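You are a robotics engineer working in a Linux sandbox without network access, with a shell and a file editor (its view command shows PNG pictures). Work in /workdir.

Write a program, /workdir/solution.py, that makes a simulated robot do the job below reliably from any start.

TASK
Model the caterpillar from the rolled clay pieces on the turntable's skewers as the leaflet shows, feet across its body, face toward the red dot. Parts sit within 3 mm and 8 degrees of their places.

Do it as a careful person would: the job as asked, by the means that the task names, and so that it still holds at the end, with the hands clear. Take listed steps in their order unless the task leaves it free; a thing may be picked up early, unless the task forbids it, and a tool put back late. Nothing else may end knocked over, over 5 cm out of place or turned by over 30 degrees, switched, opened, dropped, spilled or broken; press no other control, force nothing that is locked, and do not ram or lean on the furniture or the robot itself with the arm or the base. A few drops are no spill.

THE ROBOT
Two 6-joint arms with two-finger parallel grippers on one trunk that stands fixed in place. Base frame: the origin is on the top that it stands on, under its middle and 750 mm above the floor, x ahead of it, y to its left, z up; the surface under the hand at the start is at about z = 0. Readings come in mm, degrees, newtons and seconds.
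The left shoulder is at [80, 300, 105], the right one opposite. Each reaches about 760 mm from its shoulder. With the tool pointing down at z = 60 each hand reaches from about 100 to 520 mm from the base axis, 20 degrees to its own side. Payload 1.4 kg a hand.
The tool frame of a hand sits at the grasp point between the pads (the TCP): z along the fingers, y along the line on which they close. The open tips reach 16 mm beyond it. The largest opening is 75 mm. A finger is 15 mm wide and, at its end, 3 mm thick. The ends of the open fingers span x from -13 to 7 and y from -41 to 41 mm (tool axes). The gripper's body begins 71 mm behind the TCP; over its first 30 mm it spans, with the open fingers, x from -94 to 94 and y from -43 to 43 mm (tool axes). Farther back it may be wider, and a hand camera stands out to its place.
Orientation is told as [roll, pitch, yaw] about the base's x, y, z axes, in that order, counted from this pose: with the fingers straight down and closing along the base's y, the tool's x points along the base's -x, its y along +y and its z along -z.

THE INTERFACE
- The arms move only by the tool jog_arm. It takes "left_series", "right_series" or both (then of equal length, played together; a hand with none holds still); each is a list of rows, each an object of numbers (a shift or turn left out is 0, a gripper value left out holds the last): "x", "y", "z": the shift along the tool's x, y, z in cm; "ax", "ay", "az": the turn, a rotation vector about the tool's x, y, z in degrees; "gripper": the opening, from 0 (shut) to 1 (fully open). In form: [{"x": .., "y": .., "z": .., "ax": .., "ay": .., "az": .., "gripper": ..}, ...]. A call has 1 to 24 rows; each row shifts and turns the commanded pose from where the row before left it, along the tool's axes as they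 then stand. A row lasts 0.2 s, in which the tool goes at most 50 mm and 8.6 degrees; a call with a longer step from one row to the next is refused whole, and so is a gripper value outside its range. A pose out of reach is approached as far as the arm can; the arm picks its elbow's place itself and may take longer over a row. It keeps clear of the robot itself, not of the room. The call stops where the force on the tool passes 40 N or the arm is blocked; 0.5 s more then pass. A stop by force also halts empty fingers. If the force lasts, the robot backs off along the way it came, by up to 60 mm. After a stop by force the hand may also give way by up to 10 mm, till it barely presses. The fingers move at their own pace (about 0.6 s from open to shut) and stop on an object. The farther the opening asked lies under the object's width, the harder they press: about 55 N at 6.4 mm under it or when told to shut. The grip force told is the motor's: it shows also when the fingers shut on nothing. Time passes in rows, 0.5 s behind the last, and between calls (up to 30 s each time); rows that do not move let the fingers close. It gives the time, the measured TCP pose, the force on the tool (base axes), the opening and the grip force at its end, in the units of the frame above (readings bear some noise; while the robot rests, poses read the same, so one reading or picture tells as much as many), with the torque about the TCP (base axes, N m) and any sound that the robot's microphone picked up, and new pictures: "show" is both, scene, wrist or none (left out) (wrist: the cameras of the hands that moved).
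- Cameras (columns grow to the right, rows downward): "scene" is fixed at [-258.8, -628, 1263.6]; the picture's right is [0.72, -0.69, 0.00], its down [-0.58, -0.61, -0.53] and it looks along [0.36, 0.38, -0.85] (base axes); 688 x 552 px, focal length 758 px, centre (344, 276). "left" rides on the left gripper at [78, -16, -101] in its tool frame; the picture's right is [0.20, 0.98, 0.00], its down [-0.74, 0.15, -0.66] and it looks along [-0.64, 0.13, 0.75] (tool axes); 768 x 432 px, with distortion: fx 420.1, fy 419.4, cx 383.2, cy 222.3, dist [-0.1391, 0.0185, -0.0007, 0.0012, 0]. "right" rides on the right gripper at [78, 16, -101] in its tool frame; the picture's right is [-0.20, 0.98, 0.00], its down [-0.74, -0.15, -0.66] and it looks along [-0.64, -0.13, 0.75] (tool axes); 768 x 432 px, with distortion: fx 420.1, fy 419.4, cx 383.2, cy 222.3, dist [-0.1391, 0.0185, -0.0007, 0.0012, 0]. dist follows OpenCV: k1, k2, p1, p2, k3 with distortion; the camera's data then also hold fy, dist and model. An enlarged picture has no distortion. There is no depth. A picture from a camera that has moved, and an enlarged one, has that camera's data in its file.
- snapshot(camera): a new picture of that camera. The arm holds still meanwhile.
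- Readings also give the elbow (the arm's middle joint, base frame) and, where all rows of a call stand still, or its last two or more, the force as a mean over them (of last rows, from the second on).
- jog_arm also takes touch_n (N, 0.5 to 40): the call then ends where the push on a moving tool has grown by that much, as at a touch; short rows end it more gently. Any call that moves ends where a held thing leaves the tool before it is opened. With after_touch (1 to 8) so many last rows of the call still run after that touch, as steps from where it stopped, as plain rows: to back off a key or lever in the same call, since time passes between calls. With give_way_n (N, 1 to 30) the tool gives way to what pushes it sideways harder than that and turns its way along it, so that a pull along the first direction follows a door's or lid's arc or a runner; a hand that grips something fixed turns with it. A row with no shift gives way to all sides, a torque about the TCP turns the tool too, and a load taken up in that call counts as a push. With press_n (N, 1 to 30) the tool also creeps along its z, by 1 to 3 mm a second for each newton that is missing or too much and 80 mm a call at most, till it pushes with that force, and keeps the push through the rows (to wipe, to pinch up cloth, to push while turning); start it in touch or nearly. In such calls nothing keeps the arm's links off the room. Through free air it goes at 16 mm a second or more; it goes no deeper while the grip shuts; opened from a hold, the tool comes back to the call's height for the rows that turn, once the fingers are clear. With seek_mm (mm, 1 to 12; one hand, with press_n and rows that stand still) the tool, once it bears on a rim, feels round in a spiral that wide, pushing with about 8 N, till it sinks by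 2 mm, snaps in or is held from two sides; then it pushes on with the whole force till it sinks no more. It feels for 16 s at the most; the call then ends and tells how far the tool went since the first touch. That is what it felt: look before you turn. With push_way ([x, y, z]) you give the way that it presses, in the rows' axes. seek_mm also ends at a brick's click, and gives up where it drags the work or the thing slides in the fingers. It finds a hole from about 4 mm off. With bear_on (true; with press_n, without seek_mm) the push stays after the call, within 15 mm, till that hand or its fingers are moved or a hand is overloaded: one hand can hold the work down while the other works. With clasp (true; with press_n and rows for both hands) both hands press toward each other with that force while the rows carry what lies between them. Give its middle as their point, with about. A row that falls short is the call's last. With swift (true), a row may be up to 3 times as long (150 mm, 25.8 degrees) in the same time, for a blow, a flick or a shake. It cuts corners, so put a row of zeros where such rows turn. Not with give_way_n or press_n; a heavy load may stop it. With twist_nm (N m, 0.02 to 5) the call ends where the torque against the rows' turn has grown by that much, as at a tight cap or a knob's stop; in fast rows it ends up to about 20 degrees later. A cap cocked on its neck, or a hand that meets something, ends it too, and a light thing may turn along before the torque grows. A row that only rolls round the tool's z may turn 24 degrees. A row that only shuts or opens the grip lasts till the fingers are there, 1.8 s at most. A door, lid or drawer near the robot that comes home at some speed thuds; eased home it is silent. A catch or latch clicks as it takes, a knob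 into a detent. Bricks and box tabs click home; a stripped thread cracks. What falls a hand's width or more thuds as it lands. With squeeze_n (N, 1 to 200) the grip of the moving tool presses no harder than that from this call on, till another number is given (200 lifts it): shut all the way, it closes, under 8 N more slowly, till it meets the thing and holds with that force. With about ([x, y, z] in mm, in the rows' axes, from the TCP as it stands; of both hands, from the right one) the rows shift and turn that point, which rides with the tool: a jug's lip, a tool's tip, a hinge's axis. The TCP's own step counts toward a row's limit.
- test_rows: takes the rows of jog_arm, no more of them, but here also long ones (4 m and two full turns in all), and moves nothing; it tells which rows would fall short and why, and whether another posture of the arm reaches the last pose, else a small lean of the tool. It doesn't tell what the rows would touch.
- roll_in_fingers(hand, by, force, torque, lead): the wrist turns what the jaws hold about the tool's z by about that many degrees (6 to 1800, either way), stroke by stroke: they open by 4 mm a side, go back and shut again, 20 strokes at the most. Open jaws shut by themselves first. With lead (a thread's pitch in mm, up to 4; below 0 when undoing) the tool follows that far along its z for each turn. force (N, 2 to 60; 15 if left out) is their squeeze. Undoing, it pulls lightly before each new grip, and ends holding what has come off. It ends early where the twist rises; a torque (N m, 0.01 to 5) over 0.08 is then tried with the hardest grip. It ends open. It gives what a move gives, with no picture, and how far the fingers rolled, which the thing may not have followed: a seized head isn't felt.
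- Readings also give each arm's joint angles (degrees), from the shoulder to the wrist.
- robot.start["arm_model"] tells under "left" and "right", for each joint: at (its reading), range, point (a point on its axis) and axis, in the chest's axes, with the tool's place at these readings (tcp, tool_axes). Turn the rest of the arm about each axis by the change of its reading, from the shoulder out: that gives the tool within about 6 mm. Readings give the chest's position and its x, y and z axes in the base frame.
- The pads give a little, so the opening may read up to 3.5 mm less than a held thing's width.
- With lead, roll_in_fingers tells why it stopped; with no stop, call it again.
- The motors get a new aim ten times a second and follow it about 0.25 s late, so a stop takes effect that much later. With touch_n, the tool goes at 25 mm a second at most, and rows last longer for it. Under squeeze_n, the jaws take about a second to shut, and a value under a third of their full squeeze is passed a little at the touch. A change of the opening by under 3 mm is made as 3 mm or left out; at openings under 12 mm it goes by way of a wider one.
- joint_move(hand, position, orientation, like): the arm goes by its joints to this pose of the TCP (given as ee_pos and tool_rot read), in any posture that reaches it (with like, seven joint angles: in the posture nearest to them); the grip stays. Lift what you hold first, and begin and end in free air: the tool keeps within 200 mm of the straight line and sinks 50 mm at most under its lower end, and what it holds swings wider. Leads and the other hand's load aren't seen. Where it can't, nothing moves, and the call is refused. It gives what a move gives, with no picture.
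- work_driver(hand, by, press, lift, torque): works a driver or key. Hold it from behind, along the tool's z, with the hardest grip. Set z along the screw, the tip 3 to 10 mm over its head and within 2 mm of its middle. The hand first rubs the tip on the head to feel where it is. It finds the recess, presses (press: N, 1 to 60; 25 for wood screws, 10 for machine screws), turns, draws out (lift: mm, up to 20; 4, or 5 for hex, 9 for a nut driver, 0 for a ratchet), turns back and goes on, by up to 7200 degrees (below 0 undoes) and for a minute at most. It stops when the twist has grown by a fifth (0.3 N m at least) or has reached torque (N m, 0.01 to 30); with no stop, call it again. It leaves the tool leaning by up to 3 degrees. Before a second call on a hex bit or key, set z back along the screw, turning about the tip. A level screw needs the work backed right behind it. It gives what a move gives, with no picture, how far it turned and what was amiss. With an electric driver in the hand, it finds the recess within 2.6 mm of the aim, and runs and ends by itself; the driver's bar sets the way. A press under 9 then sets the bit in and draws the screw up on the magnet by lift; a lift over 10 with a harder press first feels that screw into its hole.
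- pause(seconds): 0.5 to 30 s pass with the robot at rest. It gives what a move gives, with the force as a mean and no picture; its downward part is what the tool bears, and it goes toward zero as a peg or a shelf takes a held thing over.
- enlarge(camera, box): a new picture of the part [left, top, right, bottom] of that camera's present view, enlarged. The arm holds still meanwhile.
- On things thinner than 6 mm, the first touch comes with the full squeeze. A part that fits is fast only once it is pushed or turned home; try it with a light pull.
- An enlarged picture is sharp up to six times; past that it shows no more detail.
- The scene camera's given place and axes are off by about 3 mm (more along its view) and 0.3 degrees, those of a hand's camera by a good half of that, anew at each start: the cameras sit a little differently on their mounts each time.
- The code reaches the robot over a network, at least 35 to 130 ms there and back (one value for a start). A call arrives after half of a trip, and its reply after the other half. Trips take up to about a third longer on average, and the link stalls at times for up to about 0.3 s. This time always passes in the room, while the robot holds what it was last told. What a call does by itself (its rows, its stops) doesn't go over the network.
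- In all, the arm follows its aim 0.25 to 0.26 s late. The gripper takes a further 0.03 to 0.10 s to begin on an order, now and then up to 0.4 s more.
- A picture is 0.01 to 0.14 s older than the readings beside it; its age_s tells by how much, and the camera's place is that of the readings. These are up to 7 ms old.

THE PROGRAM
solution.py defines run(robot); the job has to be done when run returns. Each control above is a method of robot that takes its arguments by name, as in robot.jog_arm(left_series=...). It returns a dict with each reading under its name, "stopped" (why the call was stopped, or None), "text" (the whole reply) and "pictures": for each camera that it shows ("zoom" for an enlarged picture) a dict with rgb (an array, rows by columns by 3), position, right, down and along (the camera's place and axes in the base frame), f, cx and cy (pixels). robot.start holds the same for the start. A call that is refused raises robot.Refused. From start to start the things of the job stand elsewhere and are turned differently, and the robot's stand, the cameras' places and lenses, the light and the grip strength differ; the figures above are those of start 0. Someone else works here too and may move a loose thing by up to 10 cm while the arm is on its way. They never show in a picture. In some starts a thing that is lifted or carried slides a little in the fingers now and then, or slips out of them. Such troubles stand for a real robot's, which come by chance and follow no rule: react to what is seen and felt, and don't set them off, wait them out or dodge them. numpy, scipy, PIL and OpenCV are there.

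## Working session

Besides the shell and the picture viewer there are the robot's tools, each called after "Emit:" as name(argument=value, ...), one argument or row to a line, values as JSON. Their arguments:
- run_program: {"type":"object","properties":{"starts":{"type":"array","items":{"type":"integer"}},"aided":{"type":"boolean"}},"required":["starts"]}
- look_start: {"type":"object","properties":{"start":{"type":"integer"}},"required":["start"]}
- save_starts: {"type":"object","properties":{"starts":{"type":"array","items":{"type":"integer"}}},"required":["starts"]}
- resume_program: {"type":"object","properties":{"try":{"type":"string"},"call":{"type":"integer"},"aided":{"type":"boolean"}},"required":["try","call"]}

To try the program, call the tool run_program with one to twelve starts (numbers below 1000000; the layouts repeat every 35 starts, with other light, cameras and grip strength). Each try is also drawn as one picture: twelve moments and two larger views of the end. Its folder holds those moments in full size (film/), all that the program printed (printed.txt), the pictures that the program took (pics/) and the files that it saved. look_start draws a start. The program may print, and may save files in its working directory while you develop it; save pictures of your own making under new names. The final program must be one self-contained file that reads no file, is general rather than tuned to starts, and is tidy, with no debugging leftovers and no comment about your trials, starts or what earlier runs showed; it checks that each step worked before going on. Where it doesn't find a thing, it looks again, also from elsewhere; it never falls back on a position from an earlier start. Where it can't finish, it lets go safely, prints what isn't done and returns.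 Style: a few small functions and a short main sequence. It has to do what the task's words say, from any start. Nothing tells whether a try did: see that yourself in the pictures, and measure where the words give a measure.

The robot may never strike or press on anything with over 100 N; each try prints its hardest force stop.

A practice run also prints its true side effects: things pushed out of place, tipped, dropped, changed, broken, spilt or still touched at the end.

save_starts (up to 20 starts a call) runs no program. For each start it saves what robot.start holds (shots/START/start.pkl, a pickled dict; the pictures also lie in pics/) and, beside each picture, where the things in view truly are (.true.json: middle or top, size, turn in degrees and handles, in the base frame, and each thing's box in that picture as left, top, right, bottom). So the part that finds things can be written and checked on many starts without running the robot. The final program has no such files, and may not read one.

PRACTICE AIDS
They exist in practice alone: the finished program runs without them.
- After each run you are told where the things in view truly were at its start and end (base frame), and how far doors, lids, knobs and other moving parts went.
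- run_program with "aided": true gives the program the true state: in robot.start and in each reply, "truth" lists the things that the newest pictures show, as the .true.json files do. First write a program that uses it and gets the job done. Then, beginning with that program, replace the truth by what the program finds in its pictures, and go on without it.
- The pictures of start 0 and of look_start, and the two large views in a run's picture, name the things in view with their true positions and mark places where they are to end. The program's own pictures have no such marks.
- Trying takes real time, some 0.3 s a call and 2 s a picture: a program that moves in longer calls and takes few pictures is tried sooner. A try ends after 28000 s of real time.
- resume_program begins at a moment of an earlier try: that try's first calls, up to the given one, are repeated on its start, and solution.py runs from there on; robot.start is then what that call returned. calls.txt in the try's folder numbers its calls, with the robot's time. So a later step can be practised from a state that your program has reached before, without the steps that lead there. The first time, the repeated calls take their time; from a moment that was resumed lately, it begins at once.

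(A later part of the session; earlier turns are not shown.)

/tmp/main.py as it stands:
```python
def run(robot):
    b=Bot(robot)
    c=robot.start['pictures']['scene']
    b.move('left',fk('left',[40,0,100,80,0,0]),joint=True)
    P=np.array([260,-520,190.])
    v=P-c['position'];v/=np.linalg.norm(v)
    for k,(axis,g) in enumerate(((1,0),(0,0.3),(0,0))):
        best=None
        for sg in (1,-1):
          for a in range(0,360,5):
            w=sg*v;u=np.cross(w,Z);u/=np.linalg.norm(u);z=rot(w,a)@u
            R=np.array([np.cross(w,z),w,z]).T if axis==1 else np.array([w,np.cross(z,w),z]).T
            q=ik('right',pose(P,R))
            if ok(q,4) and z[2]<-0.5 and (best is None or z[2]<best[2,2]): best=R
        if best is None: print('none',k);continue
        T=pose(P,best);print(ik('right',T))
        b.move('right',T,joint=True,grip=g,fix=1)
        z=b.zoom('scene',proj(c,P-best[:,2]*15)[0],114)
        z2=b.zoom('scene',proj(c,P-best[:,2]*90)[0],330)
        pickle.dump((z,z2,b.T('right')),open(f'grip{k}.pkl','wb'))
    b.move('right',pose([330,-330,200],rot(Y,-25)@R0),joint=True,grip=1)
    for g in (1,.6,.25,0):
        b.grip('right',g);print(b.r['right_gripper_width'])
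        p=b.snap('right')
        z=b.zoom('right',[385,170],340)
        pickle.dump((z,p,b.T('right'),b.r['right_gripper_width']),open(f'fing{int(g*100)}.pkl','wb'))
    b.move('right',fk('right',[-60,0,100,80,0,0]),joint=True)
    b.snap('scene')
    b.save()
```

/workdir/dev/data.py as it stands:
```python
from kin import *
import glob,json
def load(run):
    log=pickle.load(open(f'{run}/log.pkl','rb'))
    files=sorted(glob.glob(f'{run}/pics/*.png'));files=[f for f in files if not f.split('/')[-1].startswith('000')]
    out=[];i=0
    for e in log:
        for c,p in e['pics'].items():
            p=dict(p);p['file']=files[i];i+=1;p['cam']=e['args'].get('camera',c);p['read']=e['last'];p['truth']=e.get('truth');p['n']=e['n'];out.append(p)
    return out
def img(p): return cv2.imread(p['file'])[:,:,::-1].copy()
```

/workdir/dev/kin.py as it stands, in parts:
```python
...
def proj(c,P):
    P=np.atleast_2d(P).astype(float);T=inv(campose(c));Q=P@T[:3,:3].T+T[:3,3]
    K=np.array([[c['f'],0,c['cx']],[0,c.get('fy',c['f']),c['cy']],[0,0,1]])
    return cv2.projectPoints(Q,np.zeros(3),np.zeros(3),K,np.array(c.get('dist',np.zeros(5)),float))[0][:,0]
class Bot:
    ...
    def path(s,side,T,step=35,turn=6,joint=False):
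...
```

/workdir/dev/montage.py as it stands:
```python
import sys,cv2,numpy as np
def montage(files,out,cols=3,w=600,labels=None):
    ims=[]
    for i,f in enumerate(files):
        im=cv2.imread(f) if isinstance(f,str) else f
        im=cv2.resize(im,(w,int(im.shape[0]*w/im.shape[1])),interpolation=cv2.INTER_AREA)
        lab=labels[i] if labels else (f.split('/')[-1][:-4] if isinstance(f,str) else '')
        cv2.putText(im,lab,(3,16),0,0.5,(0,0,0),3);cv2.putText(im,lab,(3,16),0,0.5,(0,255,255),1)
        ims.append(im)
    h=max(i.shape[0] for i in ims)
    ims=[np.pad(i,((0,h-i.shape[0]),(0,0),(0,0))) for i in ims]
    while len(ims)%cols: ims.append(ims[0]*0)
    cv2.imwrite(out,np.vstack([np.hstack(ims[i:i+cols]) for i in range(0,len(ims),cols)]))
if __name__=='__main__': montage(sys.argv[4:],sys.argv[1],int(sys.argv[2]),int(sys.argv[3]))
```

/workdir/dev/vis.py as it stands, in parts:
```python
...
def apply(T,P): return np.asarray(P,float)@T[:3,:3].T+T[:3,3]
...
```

Emit:
run_program(
  starts=[12],
)

```text
start 12: the program ran to its end; ended at 25 s after 28 calls; force stops 0; side effects: none; picture: runs/009_start12/film.png
truly, at the start (base frame, mm): modelling turntable middle [367.0, 58.0, 74.0], turned -89.0 degrees; pair of clay feet middle [193.0, 150.0, 17.0], turned -70.0 degrees; grey clay ball middle [559.0, 311.0, 24.0], turned 109.0 degrees; pair of clay feet middle [92.0, 141.0, 7.0], turned -81.0 degrees; red clay ball middle [397.0, 331.0, 32.0], turned -83.0 degrees; yellow clay bobble middle [333.0, -261.0, 19.0], turned -36.0 degrees; pair of clay feet middle [324.0, 346.0, 17.0], turned -87.0 degrees; cream clay ball middle [487.0, 413.0, 29.0], turned 104.0 degrees; yellow clay bobble middle [320.0, -158.0,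 19.0], turned -34.0 degrees; pair of clay feet middle [307.0, 258.0, 17.0], turned -17.0 degrees; brown clay ball middle [323.0, 427.0, 25.0], turned 146.0 degrees; yellow clay bobble middle [264.0, -327.0, 19.0], turned -34.0 degrees; blue clay collar middle [372.0, -118.0, 16.0], turned -93.0 degrees; green clay head middle [464.0, -246.0, 35.0], turned 42.0 degrees; red clay feeler middle [347.0, -346.0, 11.0], turned -100.0 degrees; red clay feeler middle [219.0, -242.0, 16.0], turned -57.0 degrees
truly, at the end (base frame, mm): modelling turntable middle [367.0, 58.0, 74.0], turned -89.0 degrees; pair of clay feet middle [193.0, 150.0, 17.0], turned -70.0 degrees; grey clay ball middle [559.0, 311.0, 24.0], turned 109.0 degrees; pair of clay feet middle [92.0, 141.0, 7.0], turned -81.0 degrees; red clay ball middle [397.0, 331.0, 32.0], turned -83.0 degrees; yellow clay bobble middle [333.0, -261.0, 19.0], turned -36.0 degrees; pair of clay feet middle [324.0, 346.0, 17.0], turned -87.0 degrees; cream clay ball middle [487.0, 413.0, 29.0], turned 104.0 degrees; yellow clay bobble middle [320.0, -158.0, 19.0], turned -34.0 degrees; pair of clay feet middle [307.0, 258.0, 17.0], turned -17.0 degrees; brown clay ball middle [323.0, 427.0, 25.0], turned 146.0 degrees; yellow clay bobble middle [264.0, -327.0, 19.0], turned -34.0 degrees; blue clay collar middle [372.0, -118.0, 16.0], turned -93.0 degrees; green clay head middle [464.0, -246.0, 35.0], turned 42.0 degrees; red clay feeler middle [347.0, -346.0, 11.0], turned -100.0 degrees; red clay feeler middle [219.0, -242.0, 16.0], turned -57.0 degrees
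[-32.07   7.74  85.18  81.66 -36.1  -30.  ]
[-22.8    6.81  94.58  80.   -36.42  48.5 ]
[-22.8    6.81  94.58  80.   -36.42  48.5 ]
74.9
44.8
18.9
0.0
```

```bash
cd /workdir; cat > /tmp/d.py <<'EOF'
import sys;sys.path.insert(0,'/workdir/dev')
from data import *
from vis import *
from montage import montage
ims=[]
for k,j in ((0,0),(1,0),(0,1),(1,1)):
    d=pickle.load(open(f'runs/009_start12/grip{k}.pkl','rb'));z=d[j];T=d[2]
    im=(255*(z['rgb'][:,:,::-1]/255.)**0.6).astype(np.uint8).copy()
    ax=0 if k==0 else 1
    # rectify onto the tool plane
    S=[5,2][j];v,u=np.mgrid[:520,:600];P=np.zeros((520,600,3));P[...,ax]=(u-(350 if ax==0 else 300))/S;P[...,2]=(v-[380,460][j])/S
    uv=proj(z,apply(T,P.reshape(-1,3))).reshape(520,600,2).astype(np.float32)
    im=cv2.remap(im,uv,None,1)
    st=[10,20][j]
    for a in range(-200,201,st):
        for zz in range(-300,41,st): cv2.circle(im,((350 if ax==0 else 300)+a*S,[380,460][j]+zz*S),1 if a and zz else 2,(0,0,255) if a and zz else (0,255,0),-1)
    ims.append(im)
for g in (100,25):
    z,p,T,w=pickle.load(open(f'runs/009_start12/fing{g}.pkl','rb'))
    im=(255*(z['rgb'][:,:,::-1]/255.)**0.6).astype(np.uint8).copy()
    for u in proj(z,apply(T,[[x,s*w/2,zz] for s in(1,-1) for x in (0,7) for zz in (16,0,-10)])): cv2.circle(im,tuple(map(int,u)),2,(0,0,255),-1)
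    ims.append(im)
montage(ims,'viz/m.png',2,640)
EOF
python3 /tmp/d.py
```

```text
(no output)
```

View /workdir/viz/m.png

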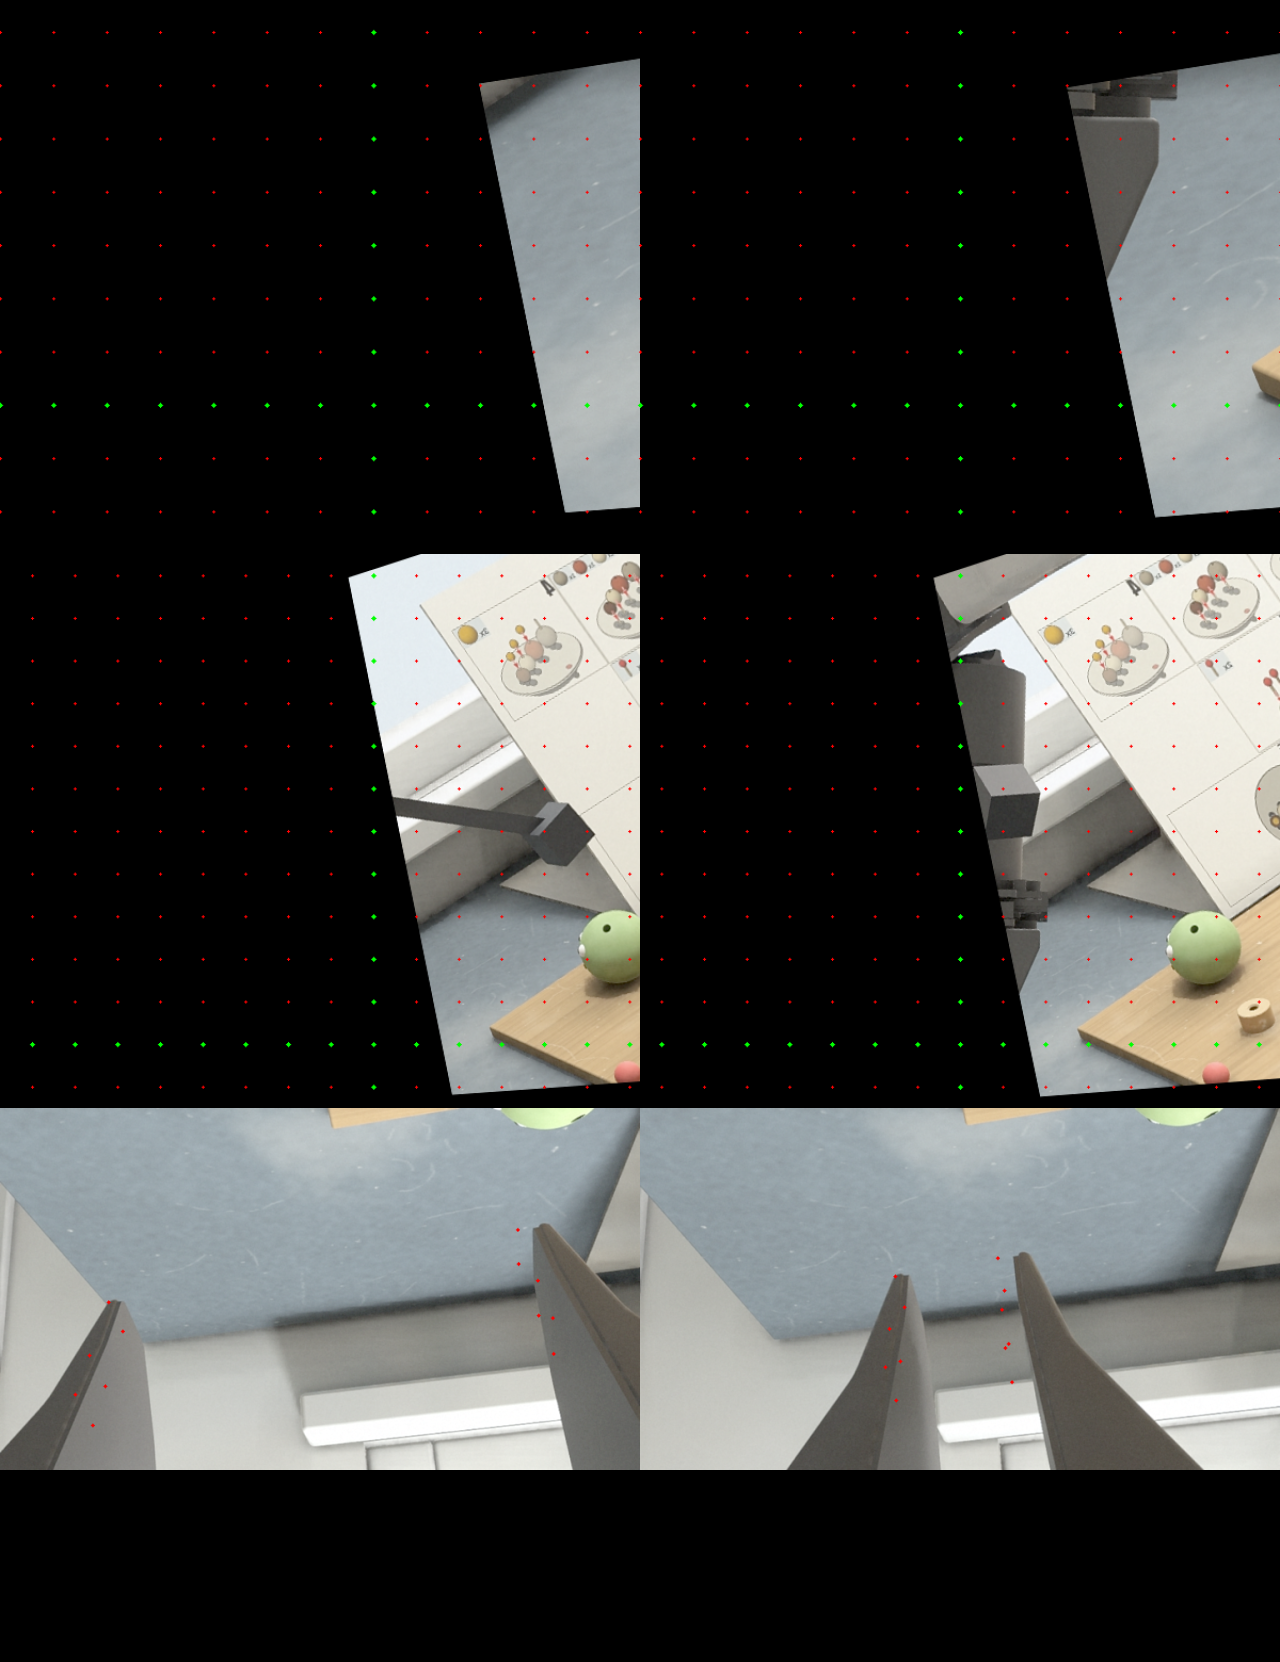

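```bash
cd /workdir; sed -i 's/P=np.array(\[260,-520,190.\])/P=np.array([370,-330,130.])/; s/(0,0.3),(0,0))/(0,0.3))/' /tmp/main.py; cat dev/kin.py /tmp/main.py > solution.py
```

```text
(no output)
```

Emit:
run_program(
  starts=[12],
)

```text
start 12: the program ran to its end; ended at 24 s after 24 calls; force stops 0; side effects: none; picture: runs/010_start12/film.png
truly, at the start (base frame, mm): modelling turntable middle [367.0, 58.0, 74.0], turned -89.0 degrees; pair of clay feet middle [193.0, 150.0, 17.0], turned -70.0 degrees; grey clay ball middle [559.0, 311.0, 24.0], turned 109.0 degrees; pair of clay feet middle [92.0, 141.0, 7.0], turned -81.0 degrees; red clay ball middle [397.0, 331.0, 32.0], turned -83.0 degrees; yellow clay bobble middle [333.0, -261.0, 19.0], turned -36.0 degrees; pair of clay feet middle [324.0, 346.0, 17.0], turned -87.0 degrees; cream clay ball middle [487.0, 413.0, 29.0], turned 104.0 degrees; yellow clay bobble middle [320.0, -158.0, 19.0], turned -34.0 degrees; pair of clay feet middle [307.0, 258.0, 17.0], turned -17.0 degrees; brown clay ball middle [323.0, 427.0, 25.0], turned 146.0 degrees; yellow clay bobble middle [264.0, -327.0, 19.0], turned -34.0 degrees; blue clay collar middle [372.0, -118.0, 16.0], turned -93.0 degrees; green clay head middle [464.0, -246.0, 35.0], turned 42.0 degrees; red clay feeler middle [347.0, -346.0, 11.0], turned -100.0 degrees; red clay feeler middle [219.0, -242.0, 16.0], turned -57.0 degrees
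truly, at the end (base frame, mm): modelling turntable middle [367.0, 58.0, 74.0], turned -89.0 degrees; pair of clay feet middle [193.0, 150.0, 17.0], turned -70.0 degrees; grey clay ball middle [559.0, 311.0, 24.0], turned 109.0 degrees; pair of clay feet middle [92.0, 141.0, 7.0], turned -81.0 degrees; red clay ball middle [397.0, 331.0, 32.0], turned -83.0 degrees; yellow clay bobble middle [333.0, -261.0, 19.0], turned -36.0 degrees; pair of clay feet middle [324.0, 346.0, 17.0], turned -87.0 degrees; cream clay ball middle [487.0, 413.0, 29.0], turned 104.0 degrees; yellow clay bobble middle [320.0, -158.0, 19.0], turned -34.0 degrees; pair of clay feet middle [307.0, 258.0, 17.0], turned -17.0 degrees; brown clay ball middle [323.0, 427.0, 25.0], turned 146.0 degrees; yellow clay bobble middle [264.0, -327.0, 19.0], turned -34.0 degrees; blue clay collar middle [372.0, -118.0, 16.0], turned -93.0 degrees; green clay head middle [464.0, -246.0, 35.0], turned 42.0 degrees; red clay feeler middle [347.0, -346.0, 11.0], turned -100.0 degrees; red clay feeler middle [219.0, -242.0, 16.0], turned -57.0 degrees
[ 19.03  14.35 100.87  83.1  -34.44 103.04]
[ 16.51  24.55  88.14  82.16 -39.99  17.07]
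74.9
44.8
18.9
0.0
```

```bash
cd /workdir; sed -i 's/009_start12/010_start12/; s/for g in (100,25)/for g in ()/' /tmp/d.py; python3 /tmp/d.py
```

```text
(no output)
```

View /workdir/viz/m.png

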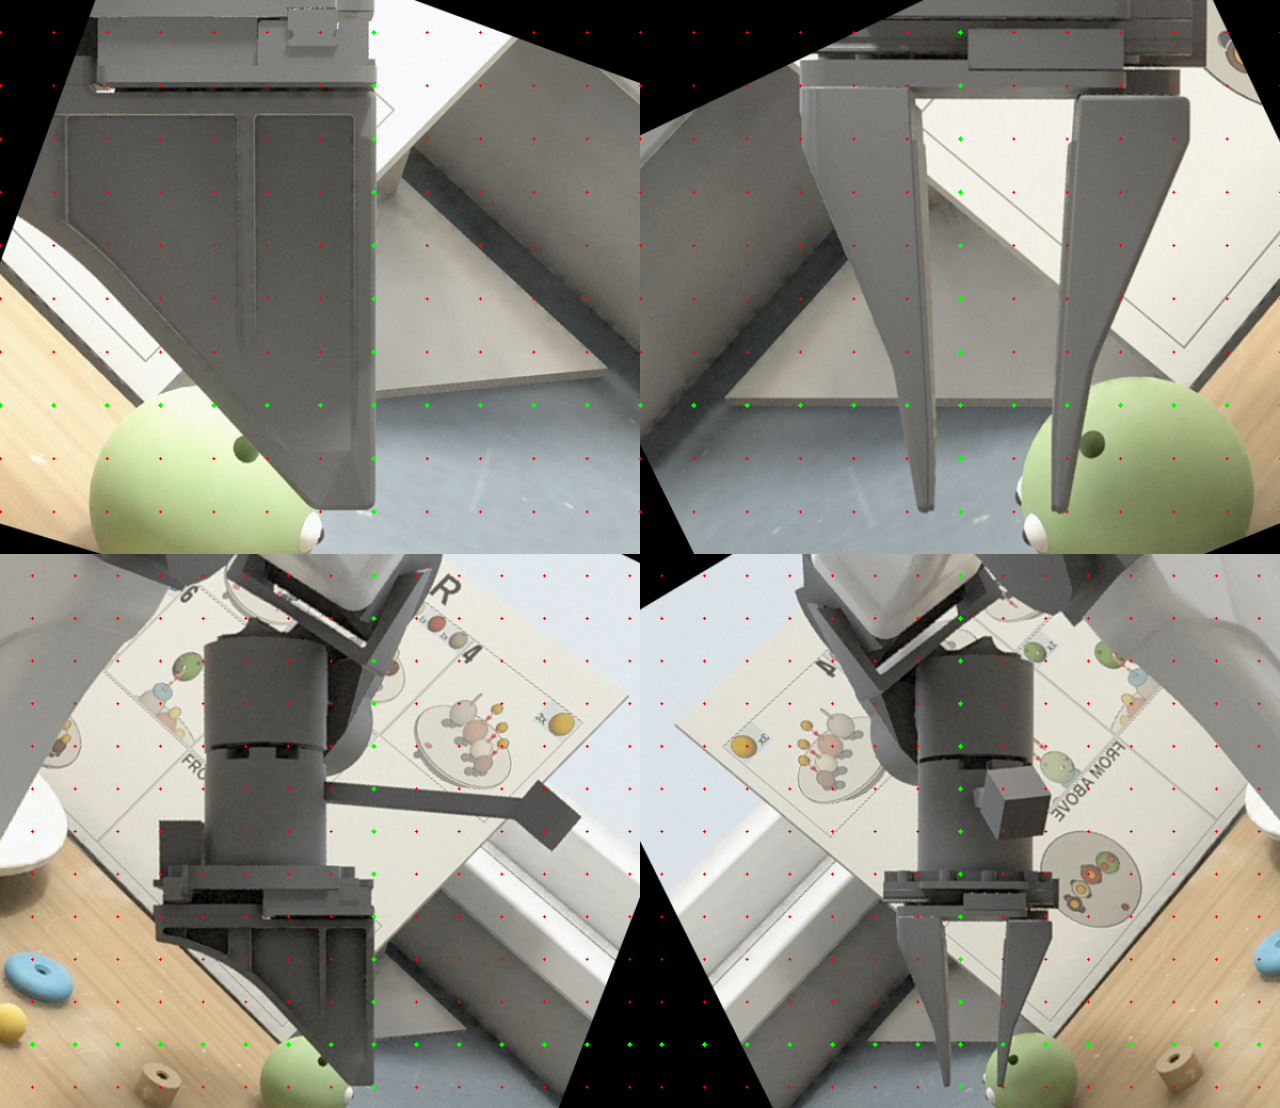

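```bash
cd /workdir; ls; wc -l dev/*.py; cat dev/kin.py
```

```text
dev
pics
runs
shots
solution.py
start0
viz
   11 dev/data.py
   91 dev/kin.py
   14 dev/montage.py
   97 dev/vis.py
  213 total
import numpy as np, cv2, pickle
from scipy.spatial.transform import Rotation as Rot
np.set_printoptions(precision=2,suppress=True,linewidth=200)
R0=np.diag([-1.,1.,-1.])
SIGN={'left':1,'right':-1}
def rot(axis,deg):
    v=np.asarray(axis,float); return Rot.from_rotvec(v/np.linalg.norm(v)*np.radians(deg)).as_matrix()
X,Y,Z=np.eye(3)
def pose(p,R):
    T=np.eye(4);T[:3,:3]=R;T[:3,3]=p;return T
def rpy(r,p,y): return Rot.from_euler('xyz',[r,p,y],degrees=True).as_matrix()@R0
def inv(T): return pose(-T[:3,:3].T@T[:3,3],T[:3,:3].T)
def ik(side,T):
    R=T[:3,:3];W=T[:3,3]-166.4*R[:,2]-44*R[:,0]
    b=np.array([60,300*SIGN[side],105.])
    th=np.arctan2(W[1]-b[1],W[0]-b[0])
    Rl=rot(Z,-np.degrees(th))@R
    z=Rl[:,2]
    de=np.arcsin(np.clip(z[1],-1,1)); ph=np.arctan2(-z[0],-z[2])
    r=np.hypot(*(W-b)[:2])-20+74*np.sin(ph); h=W[2]-105+74*np.cos(ph)
    c=(r*r+h*h-264**2-252.24**2)/(2*264*252.24)
    if abs(c)>1: return None
    g=np.arccos(c); q2=np.degrees(np.arctan2(r,h)-np.arctan2(252.24*np.sin(g),264+252.24*np.cos(g)))
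    q3=np.degrees(g)+13.76; q4=np.degrees(ph)-q2-q3+180
    M=rot(X,-np.degrees(de))@rot(Y,-np.degrees(ph))@Rl@R0
    return np.array([np.degrees(th),q2,q3,q4,np.degrees(de),np.degrees(np.arctan2(M[1,0],M[0,0]))])
def fk(side,q):
    R=rot(Z,q[0]);p=np.array([60,300*SIGN[side],105.])+R@[20,0,0]
    R=R@rot(Y,q[1]);p=p+R@[0,0,264]
    R=R@rot(Y,q[2]-90);p=p+R@[245,0,60]
    R=R@rot(Y,q[3]-90);p=p+R@[0,0,-74]
    R=R@rot(X,q[4])@rot(Z,q[5])@R0
    return pose(p+R@[44,0,166.4],R)
LO=np.array([-148,-88,2,-88,-88,-118.]);HI=np.array([148,118,175,88,88,118.])
def ok(q,m=3): return q is not None and (q>LO+m).all() and (q<HI-m).all()
def read(r,side): return pose(r[side+'_ee_pos'],rpy(*r[side+'_tool_rot']))
def campose(c): return pose(c['position'],np.array([c['right'],c['down'],c['along']]).T)
def proj(c,P):
    P=np.atleast_2d(P).astype(float);T=inv(campose(c));Q=P@T[:3,:3].T+T[:3,3]
    K=np.array([[c['f'],0,c['cx']],[0,c.get('fy',c['f']),c['cy']],[0,0,1]])
    return cv2.projectPoints(Q,np.zeros(3),np.zeros(3),K,np.array(c.get('dist',np.zeros(5)),float))[0][:,0]
class Bot:
    def __init__(s,robot):
        s.robot=robot;s.r=robot.start;s.log=[];s.truth=robot.start.get('truth');s.n=0
        s.mount={a:inv(read(s.r,a))@campose(s.r['pictures'][a]) for a in SIGN} if 'left' in s.r.get('pictures',{}) else None
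    def call(s,name,**k):
        r=getattr(s.robot,name)(**k);s.n+=1
        if 'left_ee_pos' in r: s.r=r
        if r.get('truth'): s.truth=r['truth']
        e={a:b for a,b in r.items() if a not in('pictures','text')}
        e['pics']={c:{a:b for a,b in p.items() if a!='rgb'} for c,p in r.get('pictures',{}).items()}
        e['call']=name;e['args']=k;e['n']=s.n;e['last']={a:b for a,b in s.r.items() if a not in('pictures','text','truth')}
        s.log.append(e)
        return r
    def save(s): pickle.dump(s.log,open('log.pkl','wb'))
    def T(s,side): return read(s.r,side)
    def rows(s,Ts,grip=None):
        out=[]
        for A,B in zip(Ts[:-1],Ts[1:]):
            D=inv(A)@B;w=Rot.from_matrix(D[:3,:3]).as_rotvec(degrees=True)
            out.append(dict(zip(('x','y','z','ax','ay','az'),map(float,[*(D[:3,3]/10),*w]))))
            if grip is not None: out[-1]['gripper']=float(grip)
        return out
    def path(s,side,T,step=35,turn=6,joint=False):
        A=s.T(side);D=inv(A)@T;w=Rot.from_matrix(D[:3,:3]).as_rotvec()
        n=int(max(np.linalg.norm(D[:3,3])/step,np.degrees(np.linalg.norm(w))/turn))+1
        if not joint: return [A@pose(D[:3,3]*t,Rot.from_rotvec(w*t).as_matrix()) for t in np.linspace(0,1,n+1)]
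        qa,qb=ik(side,A),ik(side,T)
        while True:
            Ts=[fk(side,qa+(qb-qa)*t) for t in np.linspace(0,1,n+1)]
            rr=np.array([list(r.values()) for r in s.rows(Ts)])
            if np.linalg.norm(rr[:,:3],axis=1).max()*10<step*1.2 and np.linalg.norm(rr[:,3:],axis=1).max()<turn*1.2: return Ts
            n+=1
    def move(s,side,T,step=35,turn=6,joint=False,grip=None,fix=0,**k):
        if not ok(ik(side,T),0): print('UNREACHABLE',side,T[:3,3],ik(side,T))
        rows=s.rows(s.path(side,T,step,turn,joint),grip)
        for i in range(0,len(rows),24):
            r=s.call('jog_arm',**{side+'_series':rows[i:i+24]},**k)
            if r['stopped']: print('STOP',r['stopped']);return r
        for i in range(fix):
            if np.linalg.norm(s.T(side)[:3,3]-T[:3,3])<0.6: break
            r=s.move(side,T)
        return r
    def grip(s,side,g,**k): return s.call('jog_arm',**{side+'_series':[{'gripper':float(g)}]},**k)
    def snap(s,cam): 
        s.pic=s.call('snapshot',camera=cam)['pictures'][cam];return s.pic
    def zoom(s,cam,uv,w):
        W,H=(688,552) if cam=='scene' else (768,432)
        h=w*H/W;u=np.clip(uv[0],w/2,W-w/2);v=np.clip(uv[1],h/2,H-h/2)
        return s.call('enlarge',camera=cam,box=[int(u-w/2),int(v-h/2),int(u+w/2),int(v+h/2)])['pictures']['zoom']
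    def things(s,name): return [t for t in s.truth if name in t['name']]
```

```bash
cd /workdir; cat dev/vis.py; cat dev/data.py; cat /tmp/f.py
```

```text
from kin import *
def apply(T,P): return np.asarray(P,float)@T[:3,:3].T+T[:3,3]
def twist(v): return pose(v[:3],Rot.from_rotvec(v[3:]).as_matrix())
def lathe(profile,n=48,at=(0,0,0)):
    a=np.arange(n)*2*np.pi/n
    return np.vstack([np.c_[r*np.cos(a),r*np.sin(a),np.full(n,z)] for r,z in profile])+at
DIRS=lathe([(np.cos(a),np.sin(a)) for a in np.radians([-60,-30,0,30,60])],16)
DIRS=np.vstack([DIRS,Z,-Z])
class Solid:
    def __init__(s,points,facing=None,samples=40,tag=None):
        s.points=np.asarray(points,float);s.facing=facing;s.samples=samples;s.tag=tag
        s.reach=(s.points@DIRS.T).max(0)
    def hides(s,eye,P,margin):
        b=(P-eye)@DIRS.T+1e-9
        t=(s.reach+margin-DIRS@eye)/b
        enter=np.where(b<0,t,-np.inf).max(1)
        return enter<np.minimum(np.where(b>0,t,np.inf).min(1),1)
class Pic:
    def __init__(s,d,rgb,T=None):
        s.rgb=rgb;s.f=np.array([d['f'],d.get('fy',d['f'])]);s.c=np.array([d['cx'],d['cy']]);s.dist=d.get('dist',np.zeros(5))
        s.T=campose(d) if T is None else T
        s.lab=cv2.cvtColor(cv2.GaussianBlur(rgb.astype(np.float32)/255,(0,0),0.8),cv2.COLOR_RGB2Lab)
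        s.blockers=[]
    def pixel(s,xy):
        k1,k2,p1,p2=s.dist[:4];x,y=xy[...,0],xy[...,1];r=x*x+y*y;g=1+k1*r+k2*r*r
        return np.stack([x*g+2*p1*x*y+p2*(r+2*x*x),y*g+p1*(r+2*y*y)+2*p2*x*y],-1)*s.f+s.c
    def flat(s,P):
        Q=apply(inv(s.T),P);return Q[...,:2]/np.maximum(Q[...,2:],1)
    def inside(s,xy,m=3):
        u=s.pixel(xy);return ((u>m)&(u<np.array(s.rgb.shape[1::-1])-1-m)).all(-1)
    def colour(s,xy):
        return cv2.remap(s.lab,s.pixel(xy).astype(np.float32),None,cv2.INTER_CUBIC,borderMode=cv2.BORDER_REPLICATE)
def outline(pic,solids,T):
    eye=apply(inv(T),pic.T[:3,3]);Ps=[];Ns=[];Is=[]
    for i,s in enumerate(solids):
        if s.facing is not None:
            v=eye-s.points.mean(0)
            if v@s.facing<0.15*np.linalg.norm(v): continue
        xy=pic.flat(apply(T,s.points));h=cv2.convexHull(xy.astype(np.float32),returnPoints=False)[:,0]
        h=np.r_[h,h[0]];d=np.diff(xy[h],axis=0);L=np.linalg.norm(d,axis=1)+1e-12;c=np.r_[0,np.cumsum(L)]
        t=(np.arange(s.samples)+0.5)*c[-1]/s.samples;k=np.searchsorted(c,t)-1
        w=((t-c[k])/L[k])[:,None]
        P=s.points[h[k]]*(1-w)+s.points[h[k+1]]*w
        N=d[k][:,::-1]*[1,-1]/L[k][:,None]
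        Ps.append(P);Ns.append(N);Is.append(np.full(len(P),i))
    P,N,I=np.vstack(Ps),np.vstack(Ns),np.concatenate(Is)
    keep=pic.inside(pic.flat(apply(T,P)))
    for i,s in enumerate(solids):
        if s.facing is None and s.tag!='under': keep&=(I==i)|~s.hides(eye,P,0.0)
    for s,B in pic.blockers:
        keep&=~s.hides(apply(inv(B),pic.T[:3,3]),apply(inv(B)@T,P),1.5)
    return P[keep],N[keep],I[keep]
def profile(pic,xy,N,reach):
    s=np.arange(-reach-1,reach+1.1,0.5)
    c=pic.colour(xy[:,None]+N[:,None]*s[None,:,None]/pic.f[0])
    return s[2:-2],np.linalg.norm(c[:,4:]-c[:,:-4],axis=-1)
def edges(pic,xy,N,reach):
    s,g=profile(pic,xy,N,reach)
    peak=np.zeros(g.shape,bool);peak[:,1:-1]=(g[:,1:-1]>=g[:,:-2])&(g[:,1:-1]>g[:,2:])
    k=np.argmax(peak*g/(g+12)*np.exp(-(s/reach)**2),1).clip(1,len(s)-2);i=np.arange(len(k))
    a,b,c=g[i,k-1],g[i,k],g[i,k+1]
    return s[k]+0.25*(a-c)/np.minimum(a-2*b+c,-1e-6)*peak[i,k],b*peak[i,k]
def slide(pic,solids,T,reach):
    P,N,I=outline(pic,solids,T);xy=pic.flat(apply(T,P))
    s,g=profile(pic,xy,N,reach*1.5);g=g/(g+10)
    d=np.mgrid[-reach:reach+1,-reach:reach+1].reshape(2,-1).T
    k=np.rint((d@N.T-s[0])*2).astype(int).clip(0,len(s)-1)
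    best=d[np.argmax(g[np.arange(len(P)),k].sum(1))]/pic.f[0]
    c=apply(T,P.mean(0));z=apply(inv(pic.T),c)[2]
    return pose(pic.T[:3,:3]@np.r_[best*z,0],np.eye(3))@T
def fit(pic,solids,T,sigma,reaches=(12,8,5,3,3),out=None):
    T0=T;W=np.diag(1/np.asarray(sigma,float)**2)
    for reach in reaches:
        P,N,I=outline(pic,solids,T);xy=pic.flat(apply(T,P))
        s,g=edges(pic,xy,N,reach);E=xy+N*s[:,None]/pic.f[0]
        for it in range(4):
            M=inv(pic.T)@T;Q=apply(M,P);xy=Q[:,:2]/Q[:,2:]
            r=((E-xy)*N).sum(1)*pic.f[0]
            a=(np.c_[N,-(N*xy).sum(1)]*pic.f[0]/Q[:,2:])@M[:3,:3]
            J=np.c_[a,np.cross(P,a)]
            scale=reach/(3+it)
            w=g/(g+6)/(1+(r/scale)**2)**2/scale**2/4
            D=inv(T0)@T;e=np.r_[D[:3,3],Rot.from_matrix(D[:3,:3]).as_rotvec()]
            H=J.T@(J*w[:,None])+W
            T=T@twist(np.linalg.solve(H,J.T@(w*r)-W@e))
    if out is not None: out.update(P=P,N=N,I=I,E=E,r=r,g=g,H=H,w=w)
    return T,np.mean((abs(r)<1)&(g>3))
def draw(pic,o,im=None,k=1):
    im=cv2.resize(pic.rgb[:,:,::-1],None,fx=k,fy=k,interpolation=cv2.INTER_CUBIC) if im is None else im
    for u,r in zip(pic.pixel(o['E']-o['N']*o['r'][:,None]/pic.f[0]),o['r']): cv2.circle(im,tuple(map(int,((u+.5)*k-.5)*16)),16,(0,200,0) if abs(r)<0.7 else (255,0,0),-1,cv2.LINE_AA,4)
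    return im
def fingers(w):
    out=[]
    for s in (1,-1):
        out.append(Solid([[x,s*(w/2+y),z] for z,xs,ys in ((16,(-3,4),(0,3)),(-10,(-13,7),(0,7)),(-71,(-50,7),(0,26))) for x in xs for y in ys]))
    out.append(Solid([[x,y,z] for x in(-94,7) for y in(-65,65) for z in(-71,-100)]))
    return out
from kin import *
import glob,json
def load(run):
    log=pickle.load(open(f'{run}/log.pkl','rb'))
    files=sorted(glob.glob(f'{run}/pics/*.png'));files=[f for f in files if not f.split('/')[-1].startswith('000')]
    out=[];i=0
    for e in log:
        for c,p in e['pics'].items():
            p=dict(p);p['file']=files[i];i+=1;p['cam']=e['args'].get('camera',c);p['read']=e['last'];p['truth']=e.get('truth');p['n']=e['n'];out.append(p)
    return out
def img(p): return cv2.imread(p['file'])[:,:,::-1].copy()
import sys,json;sys.path.insert(0,'/workdir/dev')
from data import *
from vis import *
from scipy.optimize import least_squares
V=pickle.load(open('/tmp/V.pkl','rb'))
TT={'008_start22':[376,44],'008_start25':[375,-41],'008_start19':[371,-15]}
def log(T): return np.r_[T[:3,3],Rot.from_matrix(T[:3,:3]).as_rotvec(degrees=True)]
def chain(side,q):
    R=rot(Z,q[0]);p=np.array([60,300*SIGN[side],105.]);ax=[Z];pt=[p];p=p+R@[20,0,0]
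    ax+=[R@Y]*3;pt.append(p)
    R=R@rot(Y,q[1]);p=p+R@[0,0,264];pt.append(p)
    R=R@rot(Y,q[2]-90);p=p+R@[245,0,60];pt.append(p)
    R=R@rot(Y,q[3]-90);p=p+R@[0,0,-74];pt+=[p,p];ax.append(R@X)
    R=R@rot(X,q[4]);ax.append(R@Z);R=R@rot(Z,q[5])@R0
    return np.array(ax),np.array(pt),pose(p+R@[44,0,166.4],R)
def torque(side,q):
    ax,pt,T=chain(side,q)
    ms=[(1,1.3,(pt[1]+pt[2])/2),(2,1.0,(pt[2]+pt[3])/2),(3,.45,pt[4]),(5,.4,apply(T,[-44,0,-150])),(5,.6,apply(T,[-38,0,-95]))]
    return np.array([sum(ax[j]@np.cross(c-pt[j],[0,0,-9.81*m])/1000 for k,m,c in ms if k>=j) for j in range(6)])
if __name__=='__main__':
  for run in TT:
    for side in SIGN:
        L=[v for v in V if v[0]==run and v[1]['cam']==side and v[3]>0.8]
        Ttt=pose([*TT[run],48],rot(Z,-90))
        mount=None;D=[]
        ms=np.array([log(inv(read(v[1]['read'],side))@campose(v[1])) for v in L]).mean(0);mount=pose(ms[:3],Rot.from_rotvec(ms[3:],degrees=True).as_matrix())
        for v in L:
            C=campose(v[1]);Tr=C@inv(mount);q=ik(side,Tr);D.append((q,torque(side,q),inv(v[2])@C,Tr))
        E=np.array([log(inv(Tr)@Ttt@M@inv(mount)) for q,t,M,Tr in D])
        print(run,side,len(L),'raw mean',E.mean(0),'sd',E.std(0))
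        def res(x,mode):
            out=[]
            for q,t,M,Tr in D:
                M=M.copy();M[:3,3]*=1+x[24]/100
                T=twist(np.r_[x[6:9],np.radians(x[9:12])])@fk(side,q+x[:6]+x[12:18]*t*(mode>0)+np.tanh(t/0.05)*x[25:31]*(mode>1))@twist(np.r_[x[18:21],np.radians(x[21:24])])
                out.append(log(inv(T)@Ttt@M@inv(mount))*[1,1,1,3,3,3])
            return np.r_[np.ravel(out),x[:6]*.05,x[6:9]*.3,x[9:12]*2,x[12:18]*.1,x[18:21]*.05,x[21:24]*.1,x[24]*.1,x[25:]*.1]
        for mode in (0,1,2):
            s=least_squares(res,np.zeros(31),args=(mode,),loss='soft_l1',f_scale=.5,max_nfev=15);r=s.fun[:6*len(D)].reshape(-1,6)/[1,1,1,3,3,3]
            print(' ',mode,'sd',r.std(0),'off',s.x[:6],'base',s.x[6:12],'\n       flex',s.x[12:18],'mount',s.x[18:24],'scale',s.x[24].round(2),'lash',s.x[25:])
```

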